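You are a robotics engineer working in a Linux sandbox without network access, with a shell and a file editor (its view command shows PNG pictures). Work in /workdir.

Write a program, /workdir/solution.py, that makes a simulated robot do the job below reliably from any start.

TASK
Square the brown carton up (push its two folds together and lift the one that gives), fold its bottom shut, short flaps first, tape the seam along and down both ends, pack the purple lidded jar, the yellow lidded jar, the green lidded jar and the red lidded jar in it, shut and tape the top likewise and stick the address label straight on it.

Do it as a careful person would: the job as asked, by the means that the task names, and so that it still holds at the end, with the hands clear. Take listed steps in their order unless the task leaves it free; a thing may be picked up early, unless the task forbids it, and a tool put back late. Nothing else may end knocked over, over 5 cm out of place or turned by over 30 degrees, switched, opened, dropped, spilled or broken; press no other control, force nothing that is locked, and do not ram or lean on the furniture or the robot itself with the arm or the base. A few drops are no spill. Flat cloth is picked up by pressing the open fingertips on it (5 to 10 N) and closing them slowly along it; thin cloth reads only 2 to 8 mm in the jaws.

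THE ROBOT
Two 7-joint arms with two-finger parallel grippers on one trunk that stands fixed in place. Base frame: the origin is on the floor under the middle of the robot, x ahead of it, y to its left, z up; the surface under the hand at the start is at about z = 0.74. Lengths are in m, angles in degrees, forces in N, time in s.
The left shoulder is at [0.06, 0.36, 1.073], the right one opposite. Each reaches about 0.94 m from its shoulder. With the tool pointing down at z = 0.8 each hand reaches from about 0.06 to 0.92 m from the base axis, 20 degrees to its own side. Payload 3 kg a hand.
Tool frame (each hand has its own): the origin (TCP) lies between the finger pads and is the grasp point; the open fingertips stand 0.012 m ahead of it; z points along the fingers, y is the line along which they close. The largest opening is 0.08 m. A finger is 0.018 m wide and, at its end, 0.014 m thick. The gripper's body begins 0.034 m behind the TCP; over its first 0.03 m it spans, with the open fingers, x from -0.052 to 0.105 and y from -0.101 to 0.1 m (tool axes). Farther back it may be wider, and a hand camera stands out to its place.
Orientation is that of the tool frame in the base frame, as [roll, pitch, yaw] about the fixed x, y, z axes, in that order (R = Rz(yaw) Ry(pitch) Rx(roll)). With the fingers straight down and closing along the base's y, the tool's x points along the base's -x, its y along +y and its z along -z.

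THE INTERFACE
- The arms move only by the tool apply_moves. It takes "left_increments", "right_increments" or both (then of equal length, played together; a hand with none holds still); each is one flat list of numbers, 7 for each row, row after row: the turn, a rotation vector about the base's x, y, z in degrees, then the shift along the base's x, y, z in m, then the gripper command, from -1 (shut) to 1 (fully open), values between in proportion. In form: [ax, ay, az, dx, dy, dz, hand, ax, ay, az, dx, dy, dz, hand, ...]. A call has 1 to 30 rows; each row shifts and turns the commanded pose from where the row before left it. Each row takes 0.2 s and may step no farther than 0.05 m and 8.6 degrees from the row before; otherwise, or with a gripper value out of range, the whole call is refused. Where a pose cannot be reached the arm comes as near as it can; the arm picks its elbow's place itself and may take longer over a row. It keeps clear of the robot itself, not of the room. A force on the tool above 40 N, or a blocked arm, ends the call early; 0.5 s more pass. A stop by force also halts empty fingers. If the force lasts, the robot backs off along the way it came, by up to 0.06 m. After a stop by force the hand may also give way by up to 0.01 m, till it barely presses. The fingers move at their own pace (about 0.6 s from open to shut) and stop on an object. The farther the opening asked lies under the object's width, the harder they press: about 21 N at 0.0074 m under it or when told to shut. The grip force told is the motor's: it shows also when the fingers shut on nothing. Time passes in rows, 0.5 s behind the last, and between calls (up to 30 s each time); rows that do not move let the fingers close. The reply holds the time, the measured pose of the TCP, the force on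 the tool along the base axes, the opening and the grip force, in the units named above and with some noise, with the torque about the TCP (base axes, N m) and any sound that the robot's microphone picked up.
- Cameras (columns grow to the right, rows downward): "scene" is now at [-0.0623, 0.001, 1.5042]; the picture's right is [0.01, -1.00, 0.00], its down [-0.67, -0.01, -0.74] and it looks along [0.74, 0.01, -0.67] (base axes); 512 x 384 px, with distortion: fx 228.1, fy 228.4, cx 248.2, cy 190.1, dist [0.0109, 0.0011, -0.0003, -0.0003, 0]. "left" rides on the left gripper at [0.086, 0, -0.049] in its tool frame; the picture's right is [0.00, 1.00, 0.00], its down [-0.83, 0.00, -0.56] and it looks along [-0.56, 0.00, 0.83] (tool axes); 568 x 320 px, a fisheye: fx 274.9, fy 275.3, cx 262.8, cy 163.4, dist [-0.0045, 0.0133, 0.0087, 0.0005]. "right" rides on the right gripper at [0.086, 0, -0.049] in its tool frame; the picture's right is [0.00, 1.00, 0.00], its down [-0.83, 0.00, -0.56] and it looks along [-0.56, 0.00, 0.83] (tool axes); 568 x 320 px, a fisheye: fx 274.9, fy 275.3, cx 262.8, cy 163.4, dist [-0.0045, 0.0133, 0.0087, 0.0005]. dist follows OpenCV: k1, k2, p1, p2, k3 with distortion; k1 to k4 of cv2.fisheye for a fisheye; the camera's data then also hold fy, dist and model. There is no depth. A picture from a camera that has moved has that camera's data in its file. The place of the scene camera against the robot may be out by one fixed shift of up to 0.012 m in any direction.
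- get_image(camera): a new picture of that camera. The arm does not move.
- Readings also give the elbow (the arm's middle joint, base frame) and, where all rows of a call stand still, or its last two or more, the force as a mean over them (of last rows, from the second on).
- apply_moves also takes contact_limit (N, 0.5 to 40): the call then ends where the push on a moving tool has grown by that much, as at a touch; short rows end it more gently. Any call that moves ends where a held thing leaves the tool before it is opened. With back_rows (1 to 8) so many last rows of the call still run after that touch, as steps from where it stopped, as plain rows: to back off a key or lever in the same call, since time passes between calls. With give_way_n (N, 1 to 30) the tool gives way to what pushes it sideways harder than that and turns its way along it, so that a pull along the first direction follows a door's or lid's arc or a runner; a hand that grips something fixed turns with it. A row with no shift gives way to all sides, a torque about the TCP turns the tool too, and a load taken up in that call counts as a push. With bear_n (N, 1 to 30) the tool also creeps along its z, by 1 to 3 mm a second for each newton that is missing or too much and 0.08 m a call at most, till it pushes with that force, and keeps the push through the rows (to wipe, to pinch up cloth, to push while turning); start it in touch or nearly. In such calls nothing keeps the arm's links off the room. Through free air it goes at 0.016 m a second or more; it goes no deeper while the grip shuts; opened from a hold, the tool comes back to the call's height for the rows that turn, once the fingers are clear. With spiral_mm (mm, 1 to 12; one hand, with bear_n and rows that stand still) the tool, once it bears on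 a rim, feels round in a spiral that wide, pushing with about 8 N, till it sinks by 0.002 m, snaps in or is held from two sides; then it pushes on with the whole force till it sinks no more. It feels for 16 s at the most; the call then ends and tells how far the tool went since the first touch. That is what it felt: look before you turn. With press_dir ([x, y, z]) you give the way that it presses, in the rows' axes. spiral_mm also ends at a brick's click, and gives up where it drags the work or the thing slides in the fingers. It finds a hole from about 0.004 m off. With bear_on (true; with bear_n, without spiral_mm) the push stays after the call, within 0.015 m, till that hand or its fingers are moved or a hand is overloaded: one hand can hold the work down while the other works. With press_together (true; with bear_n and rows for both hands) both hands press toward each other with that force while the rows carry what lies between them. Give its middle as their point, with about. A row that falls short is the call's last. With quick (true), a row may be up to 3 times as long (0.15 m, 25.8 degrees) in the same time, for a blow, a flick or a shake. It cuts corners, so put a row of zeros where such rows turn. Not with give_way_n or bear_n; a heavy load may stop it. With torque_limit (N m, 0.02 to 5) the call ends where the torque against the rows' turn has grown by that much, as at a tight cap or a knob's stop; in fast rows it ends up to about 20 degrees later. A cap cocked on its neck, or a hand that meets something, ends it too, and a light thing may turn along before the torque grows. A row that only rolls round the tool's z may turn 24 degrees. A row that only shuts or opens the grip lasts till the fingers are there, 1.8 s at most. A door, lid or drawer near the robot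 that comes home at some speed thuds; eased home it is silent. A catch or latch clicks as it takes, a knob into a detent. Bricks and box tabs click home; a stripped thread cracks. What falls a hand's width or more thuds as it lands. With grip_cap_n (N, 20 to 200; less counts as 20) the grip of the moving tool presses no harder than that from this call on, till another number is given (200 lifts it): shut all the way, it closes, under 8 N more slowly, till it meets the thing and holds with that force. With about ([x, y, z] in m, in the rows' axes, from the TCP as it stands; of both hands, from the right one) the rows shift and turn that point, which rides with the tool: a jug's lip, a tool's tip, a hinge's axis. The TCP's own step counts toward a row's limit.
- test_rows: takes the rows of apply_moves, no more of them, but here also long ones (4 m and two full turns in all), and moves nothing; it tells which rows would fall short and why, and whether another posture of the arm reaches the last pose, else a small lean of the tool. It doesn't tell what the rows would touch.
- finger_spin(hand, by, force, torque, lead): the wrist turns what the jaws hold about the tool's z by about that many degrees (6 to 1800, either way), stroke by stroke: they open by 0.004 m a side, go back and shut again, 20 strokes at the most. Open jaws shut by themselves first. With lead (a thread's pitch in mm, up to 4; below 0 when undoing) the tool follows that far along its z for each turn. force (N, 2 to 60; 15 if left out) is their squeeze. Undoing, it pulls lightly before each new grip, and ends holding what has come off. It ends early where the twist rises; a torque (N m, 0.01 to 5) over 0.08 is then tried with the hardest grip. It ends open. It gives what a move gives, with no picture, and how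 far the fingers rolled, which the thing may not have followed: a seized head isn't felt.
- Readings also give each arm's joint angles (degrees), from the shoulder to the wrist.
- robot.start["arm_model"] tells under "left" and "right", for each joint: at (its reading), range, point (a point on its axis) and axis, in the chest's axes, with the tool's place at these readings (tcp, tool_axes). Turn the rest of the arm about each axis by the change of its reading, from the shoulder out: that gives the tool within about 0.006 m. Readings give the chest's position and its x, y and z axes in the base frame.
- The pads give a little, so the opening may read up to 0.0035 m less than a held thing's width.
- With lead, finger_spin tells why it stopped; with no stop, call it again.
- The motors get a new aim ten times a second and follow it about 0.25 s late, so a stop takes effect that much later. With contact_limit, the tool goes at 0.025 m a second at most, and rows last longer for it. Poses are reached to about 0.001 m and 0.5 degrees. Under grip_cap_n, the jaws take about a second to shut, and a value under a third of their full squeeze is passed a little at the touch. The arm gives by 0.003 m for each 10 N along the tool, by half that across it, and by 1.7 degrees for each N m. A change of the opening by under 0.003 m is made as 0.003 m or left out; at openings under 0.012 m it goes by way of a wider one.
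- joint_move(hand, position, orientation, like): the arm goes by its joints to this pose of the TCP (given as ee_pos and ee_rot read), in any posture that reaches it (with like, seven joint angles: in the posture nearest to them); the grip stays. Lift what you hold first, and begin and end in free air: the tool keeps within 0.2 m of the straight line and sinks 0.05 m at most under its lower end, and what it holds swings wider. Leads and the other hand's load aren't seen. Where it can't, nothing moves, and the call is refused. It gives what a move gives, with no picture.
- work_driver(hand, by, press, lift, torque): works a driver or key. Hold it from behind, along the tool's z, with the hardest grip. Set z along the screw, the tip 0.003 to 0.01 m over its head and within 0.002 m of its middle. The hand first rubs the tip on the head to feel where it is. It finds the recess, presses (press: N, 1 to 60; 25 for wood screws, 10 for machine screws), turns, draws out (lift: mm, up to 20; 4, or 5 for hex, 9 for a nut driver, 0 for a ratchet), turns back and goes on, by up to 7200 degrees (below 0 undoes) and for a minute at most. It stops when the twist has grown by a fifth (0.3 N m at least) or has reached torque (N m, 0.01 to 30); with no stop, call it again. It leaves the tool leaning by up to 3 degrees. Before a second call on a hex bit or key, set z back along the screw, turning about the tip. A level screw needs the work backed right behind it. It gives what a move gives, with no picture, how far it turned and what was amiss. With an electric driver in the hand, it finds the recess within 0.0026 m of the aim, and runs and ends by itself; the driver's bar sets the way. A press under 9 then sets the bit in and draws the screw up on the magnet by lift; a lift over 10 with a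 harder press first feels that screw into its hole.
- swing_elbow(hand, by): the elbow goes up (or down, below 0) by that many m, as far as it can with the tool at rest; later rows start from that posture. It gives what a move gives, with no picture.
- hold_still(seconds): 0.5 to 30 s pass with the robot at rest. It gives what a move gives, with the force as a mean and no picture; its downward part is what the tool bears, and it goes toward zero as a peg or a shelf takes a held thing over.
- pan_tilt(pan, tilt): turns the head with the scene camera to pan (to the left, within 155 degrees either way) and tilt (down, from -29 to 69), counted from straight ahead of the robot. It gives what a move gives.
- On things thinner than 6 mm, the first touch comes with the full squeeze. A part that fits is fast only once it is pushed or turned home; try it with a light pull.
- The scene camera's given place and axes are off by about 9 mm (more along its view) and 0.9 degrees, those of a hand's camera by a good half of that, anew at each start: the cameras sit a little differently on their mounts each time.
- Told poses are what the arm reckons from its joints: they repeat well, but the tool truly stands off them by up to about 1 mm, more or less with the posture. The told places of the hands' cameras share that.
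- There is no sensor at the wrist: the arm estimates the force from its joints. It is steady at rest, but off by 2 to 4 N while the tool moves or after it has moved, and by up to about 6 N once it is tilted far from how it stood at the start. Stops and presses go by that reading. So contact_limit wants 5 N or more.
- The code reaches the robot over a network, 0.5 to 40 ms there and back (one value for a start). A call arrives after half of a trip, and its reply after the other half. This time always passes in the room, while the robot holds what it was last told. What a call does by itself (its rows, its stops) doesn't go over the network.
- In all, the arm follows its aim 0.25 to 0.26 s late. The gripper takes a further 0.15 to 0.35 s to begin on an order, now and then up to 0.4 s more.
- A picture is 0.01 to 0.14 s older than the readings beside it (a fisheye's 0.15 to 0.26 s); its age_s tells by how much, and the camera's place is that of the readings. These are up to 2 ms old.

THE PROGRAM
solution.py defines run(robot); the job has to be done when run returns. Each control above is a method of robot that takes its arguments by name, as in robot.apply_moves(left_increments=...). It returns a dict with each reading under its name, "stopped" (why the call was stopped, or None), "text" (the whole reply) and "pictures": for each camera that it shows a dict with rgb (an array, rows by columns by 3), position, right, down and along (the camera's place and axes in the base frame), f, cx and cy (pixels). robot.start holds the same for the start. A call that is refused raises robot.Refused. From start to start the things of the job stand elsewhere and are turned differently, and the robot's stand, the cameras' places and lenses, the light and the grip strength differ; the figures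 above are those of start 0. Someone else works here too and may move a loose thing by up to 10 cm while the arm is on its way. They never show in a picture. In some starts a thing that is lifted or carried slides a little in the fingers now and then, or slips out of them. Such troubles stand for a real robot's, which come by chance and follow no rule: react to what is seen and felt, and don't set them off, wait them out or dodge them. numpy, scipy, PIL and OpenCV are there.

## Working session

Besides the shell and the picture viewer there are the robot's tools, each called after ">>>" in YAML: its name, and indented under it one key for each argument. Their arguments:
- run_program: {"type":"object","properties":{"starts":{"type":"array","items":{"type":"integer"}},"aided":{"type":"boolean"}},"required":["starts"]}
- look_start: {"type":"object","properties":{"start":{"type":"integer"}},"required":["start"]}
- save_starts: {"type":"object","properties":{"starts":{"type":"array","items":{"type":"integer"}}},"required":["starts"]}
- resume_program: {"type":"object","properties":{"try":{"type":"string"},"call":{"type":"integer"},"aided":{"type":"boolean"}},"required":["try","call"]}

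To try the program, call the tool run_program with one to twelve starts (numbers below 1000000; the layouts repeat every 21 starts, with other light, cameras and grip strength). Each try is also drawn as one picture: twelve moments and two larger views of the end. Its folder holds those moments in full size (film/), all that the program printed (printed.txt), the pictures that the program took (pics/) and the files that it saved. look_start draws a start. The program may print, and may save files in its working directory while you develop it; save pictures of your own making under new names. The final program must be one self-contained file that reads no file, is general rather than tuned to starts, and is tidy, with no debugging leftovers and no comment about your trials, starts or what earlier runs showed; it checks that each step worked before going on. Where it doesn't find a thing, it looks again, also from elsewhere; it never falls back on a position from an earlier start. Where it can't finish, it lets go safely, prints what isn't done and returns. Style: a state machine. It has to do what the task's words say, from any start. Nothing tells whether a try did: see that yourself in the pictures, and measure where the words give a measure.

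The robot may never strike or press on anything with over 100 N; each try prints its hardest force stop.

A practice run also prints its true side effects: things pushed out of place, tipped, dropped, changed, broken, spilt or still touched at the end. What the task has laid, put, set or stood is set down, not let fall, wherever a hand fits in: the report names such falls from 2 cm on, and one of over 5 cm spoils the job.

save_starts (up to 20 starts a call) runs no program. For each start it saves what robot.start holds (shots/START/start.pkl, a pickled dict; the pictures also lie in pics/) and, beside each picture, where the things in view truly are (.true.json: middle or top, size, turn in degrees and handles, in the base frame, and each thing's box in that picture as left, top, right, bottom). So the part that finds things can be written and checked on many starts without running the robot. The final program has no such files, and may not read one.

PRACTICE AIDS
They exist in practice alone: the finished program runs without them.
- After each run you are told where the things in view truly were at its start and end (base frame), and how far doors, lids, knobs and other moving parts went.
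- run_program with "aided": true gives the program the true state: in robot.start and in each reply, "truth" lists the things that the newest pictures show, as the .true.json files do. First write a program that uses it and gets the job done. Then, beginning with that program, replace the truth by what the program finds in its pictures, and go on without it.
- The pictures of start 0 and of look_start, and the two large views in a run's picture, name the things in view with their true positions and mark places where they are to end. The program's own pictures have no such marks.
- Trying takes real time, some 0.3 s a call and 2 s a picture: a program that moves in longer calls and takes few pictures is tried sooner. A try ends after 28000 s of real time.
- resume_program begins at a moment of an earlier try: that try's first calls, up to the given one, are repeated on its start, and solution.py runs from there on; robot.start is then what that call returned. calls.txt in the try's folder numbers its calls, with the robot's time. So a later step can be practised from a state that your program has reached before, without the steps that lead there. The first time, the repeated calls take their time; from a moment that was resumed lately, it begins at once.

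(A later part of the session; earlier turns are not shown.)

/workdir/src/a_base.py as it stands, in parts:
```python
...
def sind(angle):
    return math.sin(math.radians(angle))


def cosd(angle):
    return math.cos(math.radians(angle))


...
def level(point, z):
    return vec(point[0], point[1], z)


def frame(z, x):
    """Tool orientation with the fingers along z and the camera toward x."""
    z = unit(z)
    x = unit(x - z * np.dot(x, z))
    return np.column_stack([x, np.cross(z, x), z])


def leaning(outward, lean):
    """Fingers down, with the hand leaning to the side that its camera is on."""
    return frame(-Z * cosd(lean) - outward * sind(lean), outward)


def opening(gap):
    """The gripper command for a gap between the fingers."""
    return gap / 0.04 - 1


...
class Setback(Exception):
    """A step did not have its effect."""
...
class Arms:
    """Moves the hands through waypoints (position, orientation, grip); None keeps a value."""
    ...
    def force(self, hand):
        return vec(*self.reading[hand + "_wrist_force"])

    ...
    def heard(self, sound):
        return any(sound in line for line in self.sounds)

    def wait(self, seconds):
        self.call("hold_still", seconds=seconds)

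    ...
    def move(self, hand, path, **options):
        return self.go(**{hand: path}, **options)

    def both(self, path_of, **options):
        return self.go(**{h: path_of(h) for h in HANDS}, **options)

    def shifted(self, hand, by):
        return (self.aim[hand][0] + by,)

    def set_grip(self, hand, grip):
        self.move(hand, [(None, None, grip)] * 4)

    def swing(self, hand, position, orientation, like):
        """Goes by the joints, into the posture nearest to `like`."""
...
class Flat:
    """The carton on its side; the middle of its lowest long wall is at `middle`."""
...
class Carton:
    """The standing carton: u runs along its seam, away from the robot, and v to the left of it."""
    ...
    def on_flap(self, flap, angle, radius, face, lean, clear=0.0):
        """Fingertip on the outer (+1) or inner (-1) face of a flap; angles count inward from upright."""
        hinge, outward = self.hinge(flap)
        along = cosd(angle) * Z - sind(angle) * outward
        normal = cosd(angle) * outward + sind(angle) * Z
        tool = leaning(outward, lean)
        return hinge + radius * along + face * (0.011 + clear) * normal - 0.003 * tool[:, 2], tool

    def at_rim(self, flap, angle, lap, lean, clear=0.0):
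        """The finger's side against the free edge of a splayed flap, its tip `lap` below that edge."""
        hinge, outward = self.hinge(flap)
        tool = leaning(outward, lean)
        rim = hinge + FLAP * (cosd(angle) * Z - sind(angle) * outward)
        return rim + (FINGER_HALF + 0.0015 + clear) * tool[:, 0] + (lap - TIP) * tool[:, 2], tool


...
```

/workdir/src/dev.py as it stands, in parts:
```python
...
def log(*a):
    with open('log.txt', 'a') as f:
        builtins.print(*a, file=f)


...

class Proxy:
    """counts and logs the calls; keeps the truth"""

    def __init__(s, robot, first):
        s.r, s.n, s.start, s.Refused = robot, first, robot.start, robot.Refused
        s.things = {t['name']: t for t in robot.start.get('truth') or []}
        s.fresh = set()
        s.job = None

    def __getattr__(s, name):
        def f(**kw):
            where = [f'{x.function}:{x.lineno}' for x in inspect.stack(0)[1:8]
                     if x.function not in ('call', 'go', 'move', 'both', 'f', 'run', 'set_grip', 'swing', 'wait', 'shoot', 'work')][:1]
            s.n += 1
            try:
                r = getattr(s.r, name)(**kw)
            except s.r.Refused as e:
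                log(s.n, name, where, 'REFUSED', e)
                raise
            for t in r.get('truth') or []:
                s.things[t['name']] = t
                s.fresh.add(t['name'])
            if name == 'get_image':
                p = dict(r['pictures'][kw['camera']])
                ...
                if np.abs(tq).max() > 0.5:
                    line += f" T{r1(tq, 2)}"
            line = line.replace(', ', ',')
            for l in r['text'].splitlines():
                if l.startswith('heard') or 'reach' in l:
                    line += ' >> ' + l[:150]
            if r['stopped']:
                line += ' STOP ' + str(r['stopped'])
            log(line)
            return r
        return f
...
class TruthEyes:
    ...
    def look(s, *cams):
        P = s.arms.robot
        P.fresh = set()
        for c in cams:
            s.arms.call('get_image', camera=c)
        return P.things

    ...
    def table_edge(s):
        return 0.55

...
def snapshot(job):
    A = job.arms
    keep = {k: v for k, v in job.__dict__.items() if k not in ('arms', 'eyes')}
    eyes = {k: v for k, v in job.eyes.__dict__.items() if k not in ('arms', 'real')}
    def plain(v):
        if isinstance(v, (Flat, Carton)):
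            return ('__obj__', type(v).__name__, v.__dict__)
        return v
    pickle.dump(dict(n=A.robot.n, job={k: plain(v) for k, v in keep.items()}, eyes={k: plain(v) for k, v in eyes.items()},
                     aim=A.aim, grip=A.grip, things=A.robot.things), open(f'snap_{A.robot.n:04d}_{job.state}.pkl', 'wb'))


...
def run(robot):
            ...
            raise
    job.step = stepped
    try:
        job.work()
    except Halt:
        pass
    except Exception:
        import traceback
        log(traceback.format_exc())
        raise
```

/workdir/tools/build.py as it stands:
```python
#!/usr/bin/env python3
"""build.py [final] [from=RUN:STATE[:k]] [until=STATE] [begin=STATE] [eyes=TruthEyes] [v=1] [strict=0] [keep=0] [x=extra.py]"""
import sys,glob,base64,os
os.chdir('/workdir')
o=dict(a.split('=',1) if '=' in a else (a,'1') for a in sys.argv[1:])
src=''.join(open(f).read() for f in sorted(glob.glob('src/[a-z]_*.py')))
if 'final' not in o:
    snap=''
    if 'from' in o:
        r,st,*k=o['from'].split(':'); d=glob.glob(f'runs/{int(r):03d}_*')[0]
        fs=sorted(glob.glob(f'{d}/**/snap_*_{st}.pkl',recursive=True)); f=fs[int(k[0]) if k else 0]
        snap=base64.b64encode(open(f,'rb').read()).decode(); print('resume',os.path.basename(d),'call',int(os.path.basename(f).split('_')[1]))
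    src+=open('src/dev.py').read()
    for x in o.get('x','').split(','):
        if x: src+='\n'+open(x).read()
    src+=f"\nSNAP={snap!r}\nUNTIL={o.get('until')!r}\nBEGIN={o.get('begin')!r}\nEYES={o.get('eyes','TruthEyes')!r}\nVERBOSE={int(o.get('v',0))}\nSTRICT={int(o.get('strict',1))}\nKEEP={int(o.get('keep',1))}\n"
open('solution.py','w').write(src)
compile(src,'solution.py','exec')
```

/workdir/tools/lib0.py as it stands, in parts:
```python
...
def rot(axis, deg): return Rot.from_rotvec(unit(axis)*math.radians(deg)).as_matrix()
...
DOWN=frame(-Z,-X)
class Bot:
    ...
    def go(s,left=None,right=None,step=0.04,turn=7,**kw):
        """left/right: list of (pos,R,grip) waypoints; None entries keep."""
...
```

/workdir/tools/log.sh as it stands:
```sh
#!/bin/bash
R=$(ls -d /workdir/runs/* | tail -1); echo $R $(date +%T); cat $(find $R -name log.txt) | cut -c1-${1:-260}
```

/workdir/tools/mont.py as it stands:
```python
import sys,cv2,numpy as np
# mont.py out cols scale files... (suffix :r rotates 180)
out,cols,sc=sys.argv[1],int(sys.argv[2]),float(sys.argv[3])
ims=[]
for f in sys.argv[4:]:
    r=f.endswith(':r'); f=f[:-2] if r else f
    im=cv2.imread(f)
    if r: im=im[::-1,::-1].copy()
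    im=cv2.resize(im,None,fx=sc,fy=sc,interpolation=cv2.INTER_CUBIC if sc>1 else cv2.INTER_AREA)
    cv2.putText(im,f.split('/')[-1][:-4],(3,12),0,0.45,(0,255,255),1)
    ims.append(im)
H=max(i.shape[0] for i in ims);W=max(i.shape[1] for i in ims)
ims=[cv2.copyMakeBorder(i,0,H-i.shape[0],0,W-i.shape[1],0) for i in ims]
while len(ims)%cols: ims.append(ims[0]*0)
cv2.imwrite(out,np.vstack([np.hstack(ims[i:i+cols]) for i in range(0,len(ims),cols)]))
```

```bash
cd /workdir && cat > src/b_see.py <<'E'


class Eyes:
    def __init__(self, arms):
        self.arms = arms
E
cat > src/c_job.py <<'E'


# ---------------------------------------------------------------- the job

WORK_YAW = -17.0        # the seam's heading: both ends of it are then in reach of the tape gun
WORK_Y = -0.08
WORK_INSET = 0.10       # from the table's front edge to the standing carton's middle
OVERHEAD = 1.05         # the TCP clears all things at this height
GUN_DROOP = 16.0        # the gun sags in the fingers by this angle when it is lifted

PINCH_POSTURE = (65, 54, -7, 116, -118, 80, 84)
CLASP_POSTURE = {"left": (10, 52, 12, 86, 61, 62, -130), "right": (-11, 33, 21, 121, 90, 43, -148)}
PLAIN_POSTURE = {"left": (-20, 15, 0, 110, 0, 55, -20), "right": (10, 15, 0, 110, 0, 55, 10)}


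class Job:
    def __init__(self, robot):
        self.arms = Arms(robot)
        self.eyes = Eyes(self.arms)
        self.state = "survey"
        self.edge = self.flat = self.carton = None
        self.gun = self.label = self.gun_hold = None
        self.jars, self.packed = {}, []

    def work(self):
        while self.state != "done":
            self.state = self.step()

    def step(self):
        return getattr(self, self.state)()

    # ---- looking

    def survey(self):
        self.arms.both(lambda h: (vec(0.58, SIDE[h] * 0.2 - 0.03, OVERHEAD), DOWN, OPEN))
        self.edge = self.eyes.table_edge()
        self.flat = self.eyes.flat()
        return "draw_near"

    def hover(self):
        """Raises both hands beside the standing carton, their cameras toward it, and finds it."""
        carton, arms = self.carton, self.arms
        height = carton.lid[2] + 0.14
        arms.both(lambda h: (level(arms.aim[h][0], max(height, arms.aim[h][0][2])),))
        arms.both(lambda h: (carton.at(-0.03, SIDE[h] * 0.09, 0.14), leaning(SIDE[h] * carton.v, 5), OPEN))
        self.carton = self.eyes.carton(carton)
        return self.carton

    # ---- squaring up

    def draw_near(self):
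        """Slides the flat carton square to the table's edge, till its bottom flaps overhang it."""
        arms = self.arms
        goal = Flat(vec(self.edge + 0.06, 0, 0), 0.0)
        for _ in range(4):
            flat = self.flat
            if np.linalg.norm(flat.middle - goal.middle) < 0.012 and abs(flat.yaw) < 4:
                return "square_up"
            spot = (-0.01, -0.085)
            arms.go(right=[(flat.at(*spot, 0.85), flat.turn @ DOWN, OPEN), (flat.at(*spot, 0.775),)])
            arms.go(right=(flat.at(*spot, 0.758),), step=0.005)
            arms.go(right=(goal.at(*spot, 0.758), DOWN), step=0.015, turn=3)
            arms.go(right=[(goal.at(*spot, 0.8),), (goal.at(-0.06, -0.2, 0.95),)],
                    left=[(), (goal.at(-0.06, 0.08, 0.95), DOWN)])
            self.flat = self.eyes.flat(goal)
        raise Setback("the flat carton does not follow the fingers")

    def square_up(self):
        """Pushes the two folds together and lifts the right one, which gives."""
        arms, flat = self.arms, self.flat

        def left_tip(lean, squeeze):
            tool = flat.turn @ rot(X, -lean) @ DOWN
            return flat.at(0, 0.1237 - squeeze, TABLE - 0.0002) - tool @ vec(0, FINGER_THICK, TIP), tool

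        def right_tip(angle, squeeze):
            height = TABLE + TIP + 0.0005 + 0.14 * (sind(angle) - 0.035)
            return flat.at(0, -0.109 - 0.14 * cosd(angle) + squeeze, height), flat.turn @ DOWN

        arms.go(left=(flat.at(0, 0.125, 0.8), flat.turn @ DOWN, SHUT),
                right=(flat.at(0, -0.265, 0.8), flat.turn @ DOWN, SHUT))
        arms.go(left=(flat.at(0, 0.12, 0.762),), right=(flat.at(0, -0.26, 0.762),), step=0.02)
        arms.go(left=(flat.at(0, 0.12, 0.7515),), right=(flat.at(0, -0.26, 0.7525),), step=0.004)
        squeeze = 0.0
        for _ in range(12):
            arms.go(left=left_tip(0, squeeze), right=right_tip(2, squeeze), step=0.004)
            push = (arms.force("left") - arms.force("right")) @ flat.turn[:, 1] / 2
            if push > 26:
                break
            squeeze += min(0.005, (29 - push) / 4000)
        for angle, lean, share in ((6, 0, 1), (12, 0, 1), (20, 0, 0.8), (30, 12, 0.5), (42, 19, 0.4), (55, 24, 0.35)):
            arms.go(left=left_tip(lean, squeeze * share), right=right_tip(angle, squeeze * share), step=0.005, turn=2)
            self.eyes.flat(flat)
        arms.wait(3)
        arms.go(right=[right_tip(angle, 0) for angle in (50, 40, 30, 22)], step=0.01)
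        arms.go(left=arms.shifted("left", flat.turn @ vec(0, 0.02, 0.01)),
                right=arms.shifted("right", flat.turn @ vec(0, -0.03, 0)))
        arms.go(left=(flat.at(-0.12, 0.12, 0.92), DOWN), right=(flat.at(-0.1, -0.28, 0.92), DOWN))
        self.flat = self.eyes.flat(flat)
        if self.flat.angle < 14:
            raise Setback("the carton has stayed flat")
        return "crease"

    def crease(self):
        """Holds the carton by its lowest flap and bends its walls past square, so that they stay square."""
        arms, flat = self.arms, self.flat
        tool = flat.turn @ frame(X, Y)
        pinch = flat.at(-0.1055, -0.015, TABLE + CARD / 2)
        back = -flat.turn[:, 0]
        arms.go(left=(vec(0.45, 0.1, 0.92), DOWN, opening(0.016)))
        arms.swing("left", pinch + 0.06 * back + 0.03 * Z, tool, PINCH_POSTURE)
        arms.go(left=(pinch + 0.04 * back,))
        arms.go(left=(pinch,), step=0.015)
        arms.set_grip("left", SHUT)

        def on_wall(angle):
            if angle < 90:
                return (flat.at(-0.02, -0.112 - 0.14 * cosd(angle), 0.754 + max(0.0, 0.14 * sind(angle) - 0.025)),)
            return (flat.at(-0.02, -0.110 - 0.11 * cosd(angle), 0.754 + 0.11 * sind(angle) + (angle - 90) / 20000),)

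        arms.go(right=[(flat.at(-0.02, -0.27, 0.85), flat.turn @ DOWN, SHUT), (flat.at(-0.02, -0.26, 0.775),)])
        arms.go(right=[on_wall(angle) for angle in (20, 30, 42, 55, 70, 85, 100, 112, 125, 132)], step=0.015)
        arms.wait(25)
        arms.go(right=[on_wall(angle) for angle in (120, 100, 80, 70)] + [(vec(0.58, -0.3, 1.0), DOWN)], step=0.03)
        return "upend"

    def upend(self):
        """Stands the carton, bottom up, on the work spot."""
        arms, flat = self.arms, self.flat
        pinch, tool = arms.aim["left"]
        ahead, across = flat.turn[:, 0], flat.turn[:, 1]
        arms.go(left=[(pinch + 0.06 * sind(a) * ahead + (0.04 + 0.226 * sind(a)) * Z, rot(across, a) @ tool)
                      for a in range(0, 91, 15)])
        carton = Carton(vec(self.edge + WORK_INSET, WORK_Y, 0), WORK_YAW, upright=False)
        tool = frame(-Z, -carton.u)
        arms.go(left=(carton.at(0.015, -HALF_WIDTH, 0.072), tool))
        arms.go(left=(carton.at(0.015, -HALF_WIDTH, 0.0572),), step=0.005)
        arms.set_grip("left", opening(0.028))
        self.carton = carton
        self.hover()
        return "splay"

    # ---- flaps

    def press_flaps(self, flaps, angles, radius, face, lean, grip, clear=0.0, step=0.015):
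        leans = lean if isinstance(lean, dict) else dict.fromkeys(HANDS, lean)
        self.arms.both(lambda h: [self.carton.on_flap(flaps[h], a, radius, face, leans[h], clear) + (grip,)
                                  for a in angles], step=step)

    def over_flaps(self, flaps, angle, radius, face, lean, grip, clear):
        """Brings both hands over their flaps and lowers them beside these."""
        arms, height = self.arms, self.carton.lid[2] + 0.11
        leans = lean if isinstance(lean, dict) else dict.fromkeys(HANDS, lean)
        goal = {h: self.carton.on_flap(flaps[h], angle, radius, face, leans[h], clear) for h in HANDS}
        arms.both(lambda h: (level(goal[h][0], height), goal[h][1], grip))
        arms.both(lambda h: goal[h], step=0.02)

    def splay(self):
        """Bends the long flaps outward, out of the way of the short ones."""
        self.over_flaps(LONG_FLAP, 0, 0.055, -1, 20, SHUT, 0.005)
        for angle, lean in ((-20, 15), (-45, 5), (-70, 0), (-90, 0)):
            self.press_flaps(LONG_FLAP, (angle + 10, angle), 0.052, -1, lean, SHUT)
        self.arms.wait(8)
        self.press_flaps(LONG_FLAP, (-70, -45), 0.052, -1, 0, SHUT, step=0.02)
        self.hover()
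        return "splay_short" if self.carton.upright else "fold_short"

    def fold_short(self):
        lean, grip = {"left": 20, "right": 8}, opening(0.06)
        self.over_flaps(SHORT_FLAP, 0, 0.057, 1, lean, grip, 0.012)
        for angles, radius in (((10, 20, 33), 0.052), ((45, 58, 70), 0.05), ((82,), 0.048), ((92, 100), 0.045)):
            self.press_flaps(SHORT_FLAP, angles, radius, 1, lean, grip, step=0.01)
        self.arms.wait(8)
        self.press_flaps(SHORT_FLAP, (75, 50), 0.05, 1, lean, grip, step=0.02)
        self.hover()
        return "fold_long"

    def catch(self, flap):
        """The path on which a finger comes from outside under a splayed flap and raises it."""
        return [self.carton.at_rim(flap, angle, lap, 8)
                for angle, lap in ((-66, 0.034), (-55, 0.031), (-42, 0.027), (-30, 0.023), (-15, 0.018))]

    def fold_one(self, hand, most_lean):
        arms, carton, flap = self.arms, self.carton, LONG_FLAP[hand]
        start, tool = carton.at_rim(flap, -66, 0.034, 8, 0.012)
        arms.move(hand, (level(start, carton.lid[2] + 0.08), tool, SHUT))
        arms.move(hand, (start,), step=0.02)
        arms.move(hand, self.catch(flap), step=0.01)
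        for angle, radius, share in ((0, 0.055, 0.35), (24, 0.05, 0.6), (36, 0.05, 0.72), (50, 0.048, 0.86),
                                     (65, 0.046, 1), (80, 0.045, 1), (90, 0.045, 1)):
            arms.move(hand, carton.on_flap(flap, angle, radius, 1, share * most_lean), step=0.008)

    def fold_long(self):
        """One hand holds both short flaps down while the other folds a long one onto them."""
        arms, carton = self.arms, self.carton
        tool = leaning(-carton.v, 3)
        arms.go(left=(carton.at(0, 0.16, 0.12),), right=(carton.at(0, -0.052, 0.08), tool, OPEN))
        arms.go(right=(carton.at(0, -0.052, 0.001),), step=0.008)
        self.fold_one("left", 35)
        arms.go(right=(carton.at(0, -0.072, 0.07),))
        self.fold_one("right", 30)
        arms.wait(10)
        self.press_flaps(LONG_FLAP, (70, 50), 0.045, 1, 30, SHUT, step=0.02)
        self.hover()
        return "hold_shut"

    # ---- taping

    def press_down(self, hand, force, most):
        """Lowers a hand that is about to touch till it bears down with that force."""
        arms = self.arms
        rest, depth = arms.force(hand)[2], 0.0
        while depth < most:
            missing = force - (arms.force(hand)[2] - rest)
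            if missing < 2:
                return
            stride = min(0.008, missing / 1800)
            depth += stride
            arms.move(hand, arms.shifted(hand, -stride * Z), step=0.004)
        raise Setback("nothing is under the hand")

    def hold_shut(self):
        arms, carton = self.arms, self.carton
        tool = leaning(-carton.u, 20)
        arms.go(left=[(carton.at(-0.06, 0.05, 0.12), None, opening(0.05)), (carton.at(-0.06, 0, 0.07), tool)],
                right=[(carton.at(-0.03, -0.25, 0.14),), (level(vec(0.6, -0.42, 0), 1.0), DOWN)])
        arms.go(left=(carton.at(-0.06, 0, 0.02),), step=0.01)
        self.press_down("left", 20, 0.03)
        return "take_gun"

    def take_gun(self):
        arms = self.arms
        middle, yaw = self.gun = self.eyes.gun(self.gun)
        hold = level(middle, TABLE + 0.029) + rot(Z, yaw) @ GUN_HOLD
        tool = rot(Z, yaw) @ rot(Y, -GUN_DROOP) @ DOWN
        self.gun_hold = (hold, tool)
        arms.go(right=(hold + 0.08 * Z, tool, opening(0.05)))
        arms.go(right=(hold,), step=0.015)
        arms.set_grip("right", SHUT)
        arms.go(right=(hold + 0.25 * Z,), step=0.02)
        return "tape"

    def roller_at(self, u, z, tilt):
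        """The tool's pose that has the gun's roller there on the seam, its handle tilted toward +u."""
        carton = self.carton
        gun = frame(-carton.v, -(Z * cosd(tilt) + carton.u * sind(tilt)))
        return carton.at(u, 0, z) + gun @ (GUN_HOLD - GUN_ROLLER), gun @ rot(Y, -GUN_DROOP) @ DOWN

    def tape(self):
        """Tapes up the far wall, along the seam and down the near wall, and cuts the tape there."""
        arms, carton, at = self.arms, self.carton, self.roller_at
        wall = HALF_LENGTH + CARD / 2 + ROLLER_RADIUS

        def roll(*places, step=0.005):
            for place in places:
                arms.go(right=at(*place), step=step, turn=3)

        arms.go(right=(vec(0.65, -0.32, 1.12), at(0, 0, 25)[1]))
        arms.go(right=[at(wall + 0.02, 0.04, 22), at(wall + 0.012, -0.055, 22)], step=0.03)
        roll((wall + 0.002, -0.055, 22), (wall - 0.004, -0.055, 22), (wall - 0.008, -0.055, 22), step=0.003)
        roll((wall - 0.008, -0.03, 22), (wall - 0.008, -0.004, 24), (wall - 0.009, 0.006, 25), (wall - 0.012, 0.014, 25),
             (0.088, 0.014, 25), (0.088, 0.007, 25), (0.05, 0.007, 25), (0.02, 0.007, 25))
        self.eyes.look("left", "right", "scene")
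        tool = leaning(carton.v, 40)
        rim = carton.at(0.02, 0.055, 0) - tool @ vec(FINGER_HALF, 0, TIP)
        arms.go(left=arms.shifted("left", 0.02 * Z), step=0.01)
        arms.go(left=[arms.shifted("left", 0.06 * Z), (carton.at(-0.08, 0.12, 0.1), rot(Z, -45) @ arms.aim["left"][1]),
                      (rim + 0.05 * Z + 0.04 * carton.v, tool), (rim + 0.008 * Z,)])
        self.press_down("left", 22, 0.035)
        roll((-0.02, 0.008, 12), (-0.06, 0.009, -3), (-0.094, 0.009, -18), (-0.104, 0.008, -35), (-0.109, 0.002, -48),
             (-wall + 0.005, -0.006, -52), (-wall + 0.005, -0.03, -52), (-wall + 0.005, -0.065, -52), step=0.006)
        self.eyes.look("left", "right", "scene")
        arms.sounds.clear()
        for tilt, depth in ((-46, 0.005), (-40, 0.004), (-35, 0.002), (-30, 0.0), (-25, -0.002), (-20, -0.004)):
            roll((-wall + depth, -0.065, tilt))
            if arms.heard("snap"):
                break
        roll((-wall - 0.04, -0.065, tilt), step=0.01)
        arms.go(right=at(-wall - 0.04, 0.05, -25))
        arms.go(left=arms.shifted("left", 0.02 * Z), step=0.01)
        arms.go(left=(carton.at(0, 0.16, 0.14), leaning(carton.v, 10)))
        self.eyes.look("left", "right", "scene")
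        return "return_gun"

    def return_gun(self):
        arms = self.arms
        hold, tool = self.gun_hold
        arms.go(right=(vec(0.6, -0.32, 1.12), self.roller_at(0, 0, 15)[1]))
        arms.go(right=(hold + 0.25 * Z, tool))
        arms.go(right=(hold + 0.03 * Z,))
        arms.go(right=(hold,), step=0.006)
        arms.set_grip("right", opening(0.05))
        arms.go(right=[(hold + 0.08 * Z,), (vec(0.6, -0.38, 1.0), DOWN)])
        self.eyes.gun(self.gun)
        self.hover()
        return "fetch_label" if self.carton.upright else "turn_over"

    # ---- turning over

    def turn_over(self):
        """Clasps the long walls between both hands and rolls the carton onto its bottom."""
        arms, carton = self.arms, self.carton

        def clasp(hand, middle, roll, slack):
            outward, pitch = SIDE[hand] * carton.v, 30 - 58 * roll / 180
            reach = TIP * cosd(pitch) + FINGER_HALF * abs(sind(pitch))
            tool = rot(carton.v, roll) @ frame(-outward * cosd(pitch) - Z * sind(pitch), -Z)
            return middle + (HALF_WIDTH + CARD / 2 + reach + slack) * outward, tool

        low, high = level(carton.lid, 0.83), level(carton.lid, 0.93)
        for hand in HANDS:
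            arms.move(hand, (carton.at(-0.03, SIDE[hand] * 0.2, 0.14), leaning(-carton.u, 0), OPEN))
            arms.swing(hand, *clasp(hand, level(carton.lid, 0.97), 0, 0.08), CLASP_POSTURE[hand])
        arms.both(lambda h: [clasp(h, high, 0, 0.03), clasp(h, low, 0, 0.015)])
        arms.both(lambda h: clasp(h, low, 0, -0.004), step=0.004)
        arms.both(lambda h: clasp(h, high, 0, -0.004), step=0.02)
        self.eyes.look("left", "scene")
        arms.both(lambda h: [clasp(h, high, roll, -0.004) for roll in range(6, 91, 6)])
        self.eyes.look("left", "scene")
        arms.both(lambda h: [clasp(h, high, roll, -0.004) for roll in range(96, 181, 6)])
        self.eyes.look("left", "scene")
        rest = level(carton.lid, TABLE + carton.lid[2] - low[2])
        arms.both(lambda h: clasp(h, rest + 0.015 * Z, 180, -0.004), step=0.02)
        arms.both(lambda h: clasp(h, rest, 180, -0.004), step=0.004)
        arms.both(lambda h: clasp(h, rest, 180, 0.015), step=0.005)
        arms.both(lambda h: [clasp(h, rest + 0.03 * Z, 180, 0.05), clasp(h, rest + 0.15 * Z, 180, 0.06)])
        self.carton = Carton(carton.lid, carton.yaw, upright=True)
        self.hover()
        return "splay"
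E
tools/build.py until=splay_short
```

```text
(no output)
```

>>> run_program:
  starts: [0]
  aided: true

```text
start 0: the program crashed; ended at 0 s after 0 calls; force stops 0; side effects: none; picture: runs/030_start0/film.png
truly, at the start (base frame, m): brown carton middle [0.713, 0.023, 0.742], turned -82.0 degrees; purple lidded jar middle [0.771, 0.291, 0.782], turned -103.0 degrees; brown carton inside top [0.669, 0.017, 0.813], turned -82.0 degrees; yellow lidded jar middle [0.763, 0.201, 0.782], turned -85.0 degrees; green lidded jar middle [0.857, 0.283, 0.782], turned -90.0 degrees; red lidded jar middle [0.849, 0.193, 0.782], turned -107.0 degrees; address label middle [0.826, -0.281, 0.815], turned -85.0 degrees; brown carton back bottom flap middle [0.646, -0.127, 0.751], turned to 0.0 degrees (shut 90.0, open 0.0); brown carton back wall middle [0.732, -0.115, 0.751], turned to 178.0 degrees (shut 90.0, open 0.0); label feeder middle [0.852, -0.278, 0.777], turned -85.0 degrees; brown carton back top flap middle [0.817, -0.104, 0.751], turned to 0.0 degrees (shut 90.0, open 0.0); brown carton front bottom flap middle [0.627, 0.012, 0.742], turned to 0.0 degrees (shut 90.0, open 0.0); red tape gun middle [0.762, -0.451, 0.769], turned 14.0 degrees; brown carton left bottom flap middle [0.628, 0.037, 0.748], turned to 0.0 degrees (shut 90.0, open 0.0)
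truly, at the end (base frame, m): brown carton middle [0.713, 0.023, 0.742], turned -82.0 degrees; purple lidded jar middle [0.771, 0.291, 0.782], turned -103.0 degrees; brown carton inside top [0.669, 0.017, 0.813], turned -82.0 degrees; yellow lidded jar middle [0.763, 0.201, 0.782], turned -85.0 degrees; green lidded jar middle [0.857, 0.283, 0.782], turned -90.0 degrees; red lidded jar middle [0.849, 0.193, 0.782], turned -107.0 degrees; address label middle [0.826, -0.281, 0.815], turned -85.0 degrees; brown carton back bottom flap middle [0.646, -0.127, 0.751], turned to 0.0 degrees (shut 90.0, open 0.0); brown carton back wall middle [0.732, -0.115, 0.751], turned to 178.0 degrees (shut 90.0, open 0.0); label feeder middle [0.852, -0.278, 0.777], turned -85.0 degrees; brown carton back top flap middle [0.817, -0.104, 0.751], turned to 0.0 degrees (shut 90.0, open 0.0); brown carton front bottom flap middle [0.627, 0.012, 0.742], turned to 0.0 degrees (shut 90.0, open 0.0); red tape gun middle [0.762, -0.451, 0.769], turned 14.0 degrees; brown carton left bottom flap middle [0.628, 0.037, 0.748], turned to 0.0 degrees (shut 90.0, open 0.0)
truly, parts that move: brown carton back bottom flap turns from 90 (shut) to 0 (open) degrees: 0 at the start, 0 to 0 on the way, 0 at the end; brown carton back wall turns from 90 (shut) to 0 (open) degrees: 178 at the start, 178 to 178 on the way, 178 at the end; brown carton back top flap turns from 90 (shut) to 0 (open) degrees: 0 at the start, 0 to 0 on the way, 0 at the end; brown carton front bottom flap turns from 90 (shut) to 0 (open) degrees: 0 at the start, 0 to 0 on the way, 0 at the end; brown carton left bottom flap turns from 90 (shut) to 0 (open) degrees: 0 at the start, 0 to 0 on the way, 0 at the end
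Traceback (most recent call last):
  File "solution.py", line 765, in run
    job.work()
    ~~~~~~~~^^
  File "solution.py", line 269, in work
    self.state = self.step()
                 ~~~~~~~~~^^
  File "solution.py", line 752, in stepped
    snapshot(job)
    ~~~~~~~~^^^^^
  File "solution.py", line 719, in snapshot
    pickle.dump(dict(n=A.robot.n, job={k: plain(v) for k, v in keep.items()}, eyes={k: plain(v) for k, v in eyes.items()},
    ~~~~~~~~~~~^^^^^^^^^^^^^^^^^^^^^^^^^^^^^^^^^^^^^^^^^^^^^^^^^^^^^^^^^^^^^^^^^^^^^^^^^^^^^^^^^^^^^^^^^^^^^^^^^^^^^^^^^^^
AttributeError: Can't get local object 'run.<locals>.stepped'
```

```bash
cd /workdir; tools/log.sh 200
```

```text
/workdir/runs/030_start0 22:28:52
== survey (after call 0)
Traceback (most recent call last):
  File "solution.py", line 765, in run
    job.work()
    ~~~~~~~~^^
  File "solution.py", line 269, in work
    self.state = self.step()
                 ~~~~~~~~~^^
  File "solution.py", line 752, in stepped
    snapshot(job)
    ~~~~~~~~^^^^^
  File "solution.py", line 719, in snapshot
    pickle.dump(dict(n=A.robot.n, job={k: plain(v) for k, v in keep.items()}, eyes={k: plain(v) for k, v in eyes.items()},
    ~~~~~~~~~~~^^^^^^^^^^^^^^^^^^^^^^^^^^^^^^^^^^^^^^^^^^^^^^^^^^^^^^^^^^^^^^^^^^^^^^^^^^^^^^^^^^^^^^^^^^^^^^^^^^^^^^^^^^^
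AttributeError: Can't get local object 'run.<locals>.stepped'
```

```bash
cd /workdir && sed -i "s/if k not in ('arms', 'eyes')}/if k not in ('arms', 'eyes', 'step')}/; s/^        log(traceback.format_exc())\n        raise//" src/dev.py && python3 - <<'E'
s=open('/workdir/src/dev.py').read()
s=s.replace("        log(traceback.format_exc())\n        raise\n","        log(traceback.format_exc())\n")
open('/workdir/src/dev.py','w').write(s)
E
tools/build.py until=splay_short
```

```text
(no output)
```

>>> run_program:
  starts: [0]
  aided: true

```text
start 0: the program ran to its end; ended at 93 s after 57 calls; force stops 1, the hardest at 50 N; side effects: jam carton front bottom is still touched; picture: runs/031_start0/film.png
truly, at the start (base frame, m): brown carton middle [0.713, 0.023, 0.742], turned -82.0 degrees; purple lidded jar middle [0.771, 0.291, 0.782], turned -103.0 degrees; brown carton inside top [0.669, 0.017, 0.813], turned -82.0 degrees; yellow lidded jar middle [0.763, 0.201, 0.782], turned -85.0 degrees; green lidded jar middle [0.857, 0.283, 0.782], turned -90.0 degrees; red lidded jar middle [0.849, 0.193, 0.782], turned -107.0 degrees; address label middle [0.826, -0.281, 0.815], turned -85.0 degrees; brown carton back bottom flap middle [0.646, -0.127, 0.751], turned to 0.0 degrees (shut 90.0, open 0.0); brown carton back wall middle [0.732, -0.115, 0.751], turned to 178.0 degrees (shut 90.0, open 0.0); label feeder middle [0.852, -0.278, 0.777], turned -85.0 degrees; brown carton back top flap middle [0.817, -0.104, 0.751], turned to 0.0 degrees (shut 90.0, open 0.0); brown carton front bottom flap middle [0.627, 0.012, 0.742], turned to 0.0 degrees (shut 90.0, open 0.0); red tape gun middle [0.762, -0.451, 0.769], turned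 14.0 degrees; brown carton left bottom flap middle [0.628, 0.037, 0.748], turned to 0.0 degrees (shut 90.0, open 0.0)
truly, at the end (base frame, m): brown carton middle [0.624, -0.128, 0.884], turned -29.0 degrees; purple lidded jar middle [0.771, 0.291, 0.782], turned -103.0 degrees; brown carton inside top [0.659, -0.061, 0.921], turned -29.0 degrees; yellow lidded jar middle [0.763, 0.201, 0.782], turned -85.0 degrees; green lidded jar middle [0.857, 0.283, 0.782], turned -90.0 degrees; red lidded jar middle [0.849, 0.193, 0.782], turned -107.0 degrees; address label middle [0.826, -0.281, 0.815], turned -85.0 degrees; brown carton front bottom flap middle [0.624, -0.121, 0.97], turned to -3.0 degrees (shut 90.0, open 0.0); brown carton right bottom flap middle [0.752, -0.109, 0.962], turned to -0.0 degrees (shut 90.0, open 0.0); brown carton left bottom flap middle [0.583, -0.015, 0.956], turned to 0.0 degrees (shut 90.0, open 0.0); brown carton back bottom flap middle [0.71, -0.004, 0.957], turned to 0.0 degrees (shut 90.0, open 0.0); brown carton right wall middle [0.751, -0.117, 0.88], turned to 82.6 degrees (shut 90.0, open 0.0); brown carton left wall middle [0.581, -0.023, 0.874], turned to 82.6 degrees (shut 90.0, open 0.0); brown carton back wall middle [0.708, -0.013, 0.871], turned to 97.4 degrees (shut 90.0, open 0.0); brown carton front top flap middle [0.622, -0.136, 0.798], turned to 0.1 degrees (shut 90.0, open 0.0); brown carton right top flap middle [0.749, -0.125, 0.798], turned to -0.0 degrees (shut 90.0, open 0.0)
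truly, parts that move: brown carton back bottom flap turns from 90 (shut) to 0 (open) degrees: 0 at the start, 0 to 0 on the way, 0 at the end; brown carton back wall turns from 90 (shut) to 0 (open) degrees: 178 at the start, 47.6 to 178 on the way, 97.4 at the end; brown carton back top flap turns from 90 (shut) to 0 (open) degrees: 0 at the start, 0 to 0 on the way, 0 at the end; brown carton front bottom flap turns from 90 (shut) to 0 (open) degrees: 0 at the start, -3.1 to 0.3 on the way, -3 at the end; brown carton left bottom flap turns from 90 (shut) to 0 (open) degrees: 0 at the start, 0 to 0 on the way, 0 at the end; brown carton left wall turns from 90 (shut) to 0 (open) degrees: 2 at the start, 2 to 132.4 on the way, 82.6 at the end; brown carton left top flap turns from 90 (shut) to 0 (open) degrees: 0 at the start, 0 to 0 on the way, 0 at the end; brown carton front top flap turns from 90 (shut) to 0 (open) degrees: 0 at the start, 0 to 0.1 on the way, 0.1 at the end
```

```bash
cd /workdir; tools/log.sh 200
```

```text
/workdir/runs/031_start0 22:31:41
== survey (after call 0)
1 t4 survey:277 |L [580,170,1051] F[-0.1,0.3,-2.4] g80.1 |R [580,-230,1050] F[0.5,-1.6,-1.2] g80.1
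   FLAT c=[0.713, 0.023, 0.742] yaw=-82.0 tilt=0 kbf=0 kw=178 fbf=0 ftf=0 lbf=0 ltf=0 lw=2
== draw_near (after call 3)
4 t7 draw_near:302 |R [715,-63,775] F[0.6,-1.3,-1.0] g80.1
5 t8 draw_near:303 |R [716,-63,764] F[-1.5,-2.8,14.0] g79.6
6 t10 draw_near:304 |R [603,-84,764] F[4.2,-0.2,10.4] g80.1
7 t13 draw_near:305 |L [549,80,951] F[0.0,0.5,-2.6] g80.1 |R [550,-201,950] F[0.6,0.8,-0.5] g80.1
   stale ['brown carton']
   FLAT c=[0.612, 0.003, 0.742] yaw=-90.0 tilt=0 kbf=0 ktf=0 kw=178 fbf=0 ftf=0 lbf=0 ltf=0 lw=2
== square_up (after call 10)
11 t15 square_up:322 |L [611,127,802] F[-0.3,-0.1,-3.1] g0.0 |R [612,-263,800] F[0.9,-0.8,0.7] g0.0
12 t16 square_up:324 |L [611,122,763] F[-0.2,-0.2,-2.2] g0.0 |R [612,-258,762] F[-0.1,-0.3,-0.3] g0.0
13 t17 square_up:325 |L [611,122,753] F[-0.2,1.3,-1.7] g0.0 |R [612,-258,752] F[-1.4,-0.8,1.8] g0.0
14 t18 square_up:328 |L [611,112,753] F[-0.4,0.9,-3.3] g0.0 |R [612,-247,753] F[0.1,-3.6,0.0] g0.0
15 t19 square_up:328 |L [612,110,753] F[-0.8,7.1,-2.4] g0.0 |R [612,-245,752] F[0.6,-7.7,1.2] g0.0
16 t20 square_up:328 |L [612,110,753] F[-1.5,17.2,-0.3] g0.0 |R [612,-245,752] F[1.3,-18.4,2.0] g0.0
17 t21 square_up:328 |L [613,109,753] F[-1.9,21.0,0.8] g0.0 |R [612,-244,752] F[-0.8,-22.5,3.0] g0.0
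18 t22 square_up:328 |L [613,109,753] F[-1.5,24.4,1.4] g0.0 |R [613,-244,752] F[-1.1,-26.5,3.2] g0.0
19 t22 square_up:328 |L [613,109,753] F[-2.0,26.8,2.0] g0.0 |R [612,-244,752] F[1.0,-28.2,2.9] g0.0
20 t23 square_up:334 |L [613,109,753] F[-1.6,27.2,1.8] g0.0 |R [612,-244,762] F[0.0,-27.5,-0.3] g0.0
   FLAT c=[0.614, 0.003, 0.742] yaw=-90.0 tilt=0 kbf=0 ktf=0 kw=174 fbf=0 ftf=0 lbf=0 ltf=0 lw=6 rbf=0 rw=6
23 t24 square_up:334 |L [613,110,753] F[-1.4,27.3,1.8] g0.0 |R [613,-241,777] F[-0.6,-24.9,2.2] g0.0
   FLAT c=[0.614, 0.003, 0.742] yaw=-90.0 tilt=0 kbf=0 ktf=0 kw=168 fbf=0 ftf=0 lbf=0 ltf=0 lw=12 rbf=0 rw=12
26 t26 square_up:334 |L [613,110,753] F[-0.2,22.2,0.6] g0.0 |R [613,-235,798] F[0.7,-20.3,5.0] g0.0
   FLAT c=[0.614, 0.003, 0.742] yaw=-90.0 tilt=0 kbf=0 ktf=0 kw=159 fbf=0 lbf=0 ltf=0 lw=21 rbf=0 rw=21
29 t28 square_up:334 |L [612,112,755] F[1.7,11.9,-4.4] g0.0 |R [613,-225,818] F[0.5,-12.1,0.6] g0.0
   FLAT c=[0.613, 0.003, 0.744] yaw=-90.0 tilt=1 kbf=0 ktf=0 kw=148 fbf=0 ftf=0 lbf=0 ltf=0 lw=32 rbf=0 rw=32
32 t29 square_up:334 |L [612,114,756] F[-0.1,8.1,-3.9] g0.0 |R [613,-208,842] F[-2.1,-8.5,2.4] g0.0
   FLAT c=[0.613, 0.004, 0.746] yaw=-90.0 tilt=2 kbf=0 ktf=0 kw=135 fbf=0 ftf=0 lbf=0 ltf=0 lw=45 rbf=0 rw=45
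35 t31 square_up:334 |L [612,116,757] F[0.7,7.8,-4.4] g0.0 T[-0.55,0.07,-0.2] |R [612,-186,862] F[0.8,-10.6,0.1] g0.0
   FLAT c=[0.613, 0.004, 0.745] yaw=-90.0 tilt=2 kbf=0 ktf=0 kw=123 fbf=0 lbf=0 ltf=0 lw=57 rbf=0 rtf=0 rw=57
38 t35 square_up:336 |L [612,117,757] F[0.5,8.1,-3.7] g0.0 T[-0.52,0.12,-0.12] |R [612,-186,862] F[0.4,-10.9,0.0] g0.0
39 t37 square_up:337 |R [612,-238,799] F[-0.6,-0.4,3.0] g0.0
40 t39 square_up:338 |L [612,133,767] F[-0.1,-0.5,-2.2] g0.0 |R [612,-267,799] F[0.9,0.4,0.4] g0.0
41 t40 square_up:340 |L [492,124,920] F[0.6,0.5,-2.2] g0.0 |R [511,-278,919] F[1.0,-0.3,0.5] g0.0
   FLAT c=[0.612, 0.001, 0.742] yaw=-90.0 tilt=0 kbf=0 ktf=0 kw=156 fbf=0 lbf=0 ltf=0 lw=24 rbf=0 rtf=0 rw=24
== crease (after call 43)
44 t42 crease:352 |L [450,100,921] F[0.2,1.0,-3.5] g16.1
45 t46 crease:353 |L [447,-14,772] F[1.5,2.1,-3.1] g16.1
46 t46 crease:354 |L [467,-14,742] F[1.0,1.1,-2.8] g16.1
47 t48 crease:355 |L [507,-14,742] F[-1.6,1.5,-2.4] g16.1
48 t49 crease:356 |L [507,-14,742] F[-1.4,1.4,-2.4] g3.4
49 t51 crease:363 |R [592,-260,774] F[-0.7,0.8,1.9] g0.0
50 t56 crease:364 |R [592,-37,837] F[-0.7,-1.6,2.4] g0.0
51 t81 crease:365 |L [507,-14,742] F[1.6,1.3,-2.1] g3.4 |R [592,-37,837] F[-0.4,-1.1,2.0] g0.0
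52 t84 crease:366 |R [580,-302,998] F[1.1,1.3,-1.0] g0.0
== upend (after call 52)
53 t89 upend:374 |L [567,-14,1009] F[1.4,1.4,-5.1] g3.4
54 t93 upend:378 |L [636,-129,987] F[-0.1,0.7,-4.6] g3.4 STOP stopped in row 11 (left hand): the force on the tool passed its limit at 50 N (the readings are from after the stop); the commanded pose i
SETBACK upend stopped in row 11 (left hand): the force on the tool passed its limit at 50 N (the readings are from after the stop); the commanded pose is now the measured one
```

```bash
cd /workdir; cat > tools/last.sh <<'E'
#!/bin/bash
# last.sh cols scale n [run] : montage of the last n pictures of the last run
R=$(ls -d /workdir/runs/${4:-}* | tail -1); echo $R
python3 /workdir/tools/mont.py /workdir/tmp/a.png $1 $2 $(ls $R/pics/*.png | tail -n ${3:-4} | sed -E 's/(left|right).png$/\1.png:r/')
E
tools/last.sh 3 0.8 3
```

```text
/workdir/runs/031_start0
```

View /workdir/tmp/a.png

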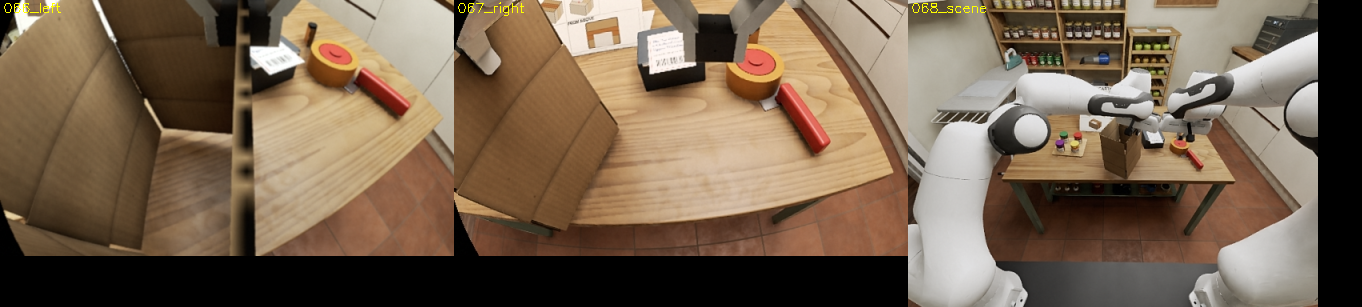

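```bash
cd /workdir && python3 - <<'E'
s=open('src/dev.py').read()
s=s.replace('''class Proxy:''','''HAND_BOXES = dict(body=((-0.032, -0.1, -0.105), (0.032, 0.1, -0.034)), box=((-0.052, -0.035, -0.10), (-0.03, 0.035, -0.034)),
                  stalk=((0.03, -0.02, -0.075), (0.105, 0.02, -0.034)), wrist=((-0.045, -0.045, -0.27), (0.045, 0.045, -0.10)))


def box_points(lo, hi):
    g = [np.linspace(a, b, max(2, int((b - a) / 0.02) + 1)) for a, b in zip(lo, hi)]
    return np.array(np.meshgrid(*g)).reshape(3, -1).T


HAND_PTS = {k: box_points(*b) for k, b in HAND_BOXES.items()}


def box_dist(P, lo, hi):
    return np.linalg.norm(np.maximum(0, np.maximum(np.array(lo) - P, P - np.array(hi))), axis=1).min()


def clearances(before, kw, things):
    worst = {}
    poses = {}
    n = 1
    for h in HANDS:
        p, R = vec(*before[h + '_ee_pos']), Rotation.from_euler('xyz', before[h + '_ee_rot'], degrees=True).as_matrix()
        poses[h] = [(p, R)]
        for row in np.reshape(kw.get(h + '_increments', []), (-1, 7)):
            p, R = p + row[3:6], Rotation.from_rotvec(row[:3], degrees=True).as_matrix() @ R
            poses[h].append((p, R))
        n = max(n, len(poses[h]))
    obst = {'table': (vec(0.95, 0, 0.72), np.eye(3), vec(0.4, 0.7, 0.02)), 'leaflet': (vec(1.0, 0, 0.85), np.eye(3), vec(0.04, 0.25, 0.12))}
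    for name, t in things.items():
        if 'jar' in name or 'label' in name or 'gun' in name:
            if t['centre'][2] < 0.82 and t.get('size'):
                obst[name.split()[0] if 'jar' in name else name.split()[-1]] = (vec(*t['centre']), rot(Z, t['yaw']), vec(*t['size']) / 2)
    for i in range(n):
        P = {h: poses[h][min(i, len(poses[h]) - 1)] for h in HANDS}
        for h in HANDS:
            if len(poses[h]) == 1:
                continue
            o = HANDS[1 - HANDS.index(h)]
            for part, pts in HAND_PTS.items():
                W = pts @ P[h][1].T + P[h][0]
                L = (W - P[o][0]) @ P[o][1]
                for other, b in HAND_BOXES.items():
                    k = 'hands'
                    d = box_dist(L, *b)
                    if d < worst.get(k, (9,))[0]:
                        worst[k] = (d, f'{h[0]}.{part}-{other}')
                for k, (c, R, half) in obst.items():
                    d = box_dist((W - c) @ R, -half, half)
                    if d < worst.get(k, (9,))[0]:
                        worst[k] = (d, f'{h[0]}.{part}')
    return ' '.join(f'[{k} {w} {d * 1000:.0f}]' for k, (d, w) in worst.items() if d < (0.02 if k == 'hands' else 0.012) and not (k == 'gun' and w[0] == 'r'))


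class Proxy:''')
s=s.replace('''            s.n += 1
''','''            s.n += 1
            near = clearances(s.job.arms.reading, kw, s.things) if name == 'apply_moves' else ''
''')
s=s.replace('''            log(line)
''','''            log(line + (' NEAR ' + near if near else ''))
''')
open('src/dev.py','w').write(s)
s=open('src/c_job.py').read()
s=s.replace("[(vec(0.58, -0.3, 1.0), DOWN)]","[(vec(0.55, -0.44, 1.0), DOWN)]")
s=s.replace("            self.eyes.flat(flat)\n        arms.wait(3)","        arms.wait(3)")
open('src/c_job.py','w').write(s)
E
tools/build.py from=31:crease until=splay_short
```

```text
resume 031_start0 call 43
```

>>> resume_program:
  try: "031_start0"
  call: 43
  aided: true

```text
start 0: the program ran to its end; ended at 325 s after 161 calls; force stops 0; side effects: none; picture: runs/032_start0/film.png
truly, at the start (base frame, m): brown carton middle [0.713, 0.023, 0.742], turned -82.0 degrees; purple lidded jar middle [0.771, 0.291, 0.782], turned -103.0 degrees; brown carton inside top [0.669, 0.017, 0.813], turned -82.0 degrees; yellow lidded jar middle [0.763, 0.201, 0.782], turned -85.0 degrees; green lidded jar middle [0.857, 0.283, 0.782], turned -90.0 degrees; red lidded jar middle [0.849, 0.193, 0.782], turned -107.0 degrees; address label middle [0.826, -0.281, 0.815], turned -85.0 degrees; brown carton back bottom flap middle [0.646, -0.127, 0.751], turned to 0.0 degrees (shut 90.0, open 0.0); brown carton back wall middle [0.732, -0.115, 0.751], turned to 178.0 degrees (shut 90.0, open 0.0); label feeder middle [0.852, -0.278, 0.777], turned -85.0 degrees; brown carton back top flap middle [0.817, -0.104, 0.751], turned to 0.0 degrees (shut 90.0, open 0.0); brown carton front bottom flap middle [0.627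, 0.012, 0.742], turned to 0.0 degrees (shut 90.0, open 0.0); red tape gun middle [0.762, -0.451, 0.769], turned 14.0 degrees; brown carton left bottom flap middle [0.628, 0.037, 0.748], turned to 0.0 degrees (shut 90.0, open 0.0)
truly, at the end (base frame, m): brown carton middle [0.648, -0.281, 0.052], turned 150.0 degrees; purple lidded jar middle [0.771, 0.291, 0.782], turned -103.0 degrees; brown carton inside top [0.684, -0.219, 0.008], turned 150.0 degrees; yellow lidded jar middle [0.763, 0.201, 0.782], turned -85.0 degrees; green lidded jar middle [0.857, 0.283, 0.782], turned -90.0 degrees; red lidded jar middle [0.849, 0.193, 0.782], turned -107.0 degrees; address label middle [0.826, -0.281, 0.815], turned -85.0 degrees; label feeder middle [0.852, -0.278, 0.777], turned -85.0 degrees; parcel board middle [0.81, 0.242, 0.745], turned -95.0 degrees; red tape gun middle [0.761, -0.456, 0.769], turned 14.0 degrees; parcel leaflet middle [1.065, -0.012, 0.873], turned -94.0 degrees
truly, parts that move: brown carton back bottom flap turns from 90 (shut) to 0 (open) degrees: 0 at the start, -87.3 to 90.3 on the way, 90.3 at the end; brown carton back wall turns from 90 (shut) to 0 (open) degrees: 178 at the start, 47.6 to 178 on the way, 92.5 at the end; brown carton back top flap turns from 90 (shut) to 0 (open) degrees: 0 at the start, -0.9 to 8.5 on the way, 0.7 at the end; brown carton front bottom flap turns from 90 (shut) to 0 (open) degrees: 0 at the start, -89.8 to 90.4 on the way, 90.3 at the end; brown carton left bottom flap turns from 90 (shut) to 0 (open) degrees: 0 at the start, 0 to 98.7 on the way, 90 at the end; brown carton left wall turns from 90 (shut) to 0 (open) degrees: 2 at the start, 2 to 132.4 on the way, 87.5 at the end; brown carton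 left top flap turns from 90 (shut) to 0 (open) degrees: 0 at the start, 0 to 0 on the way, 0 at the end; brown carton front top flap turns from 90 (shut) to 0 (open) degrees: 0 at the start, -1.7 to 3.8 on the way, -0.2 at the end
```

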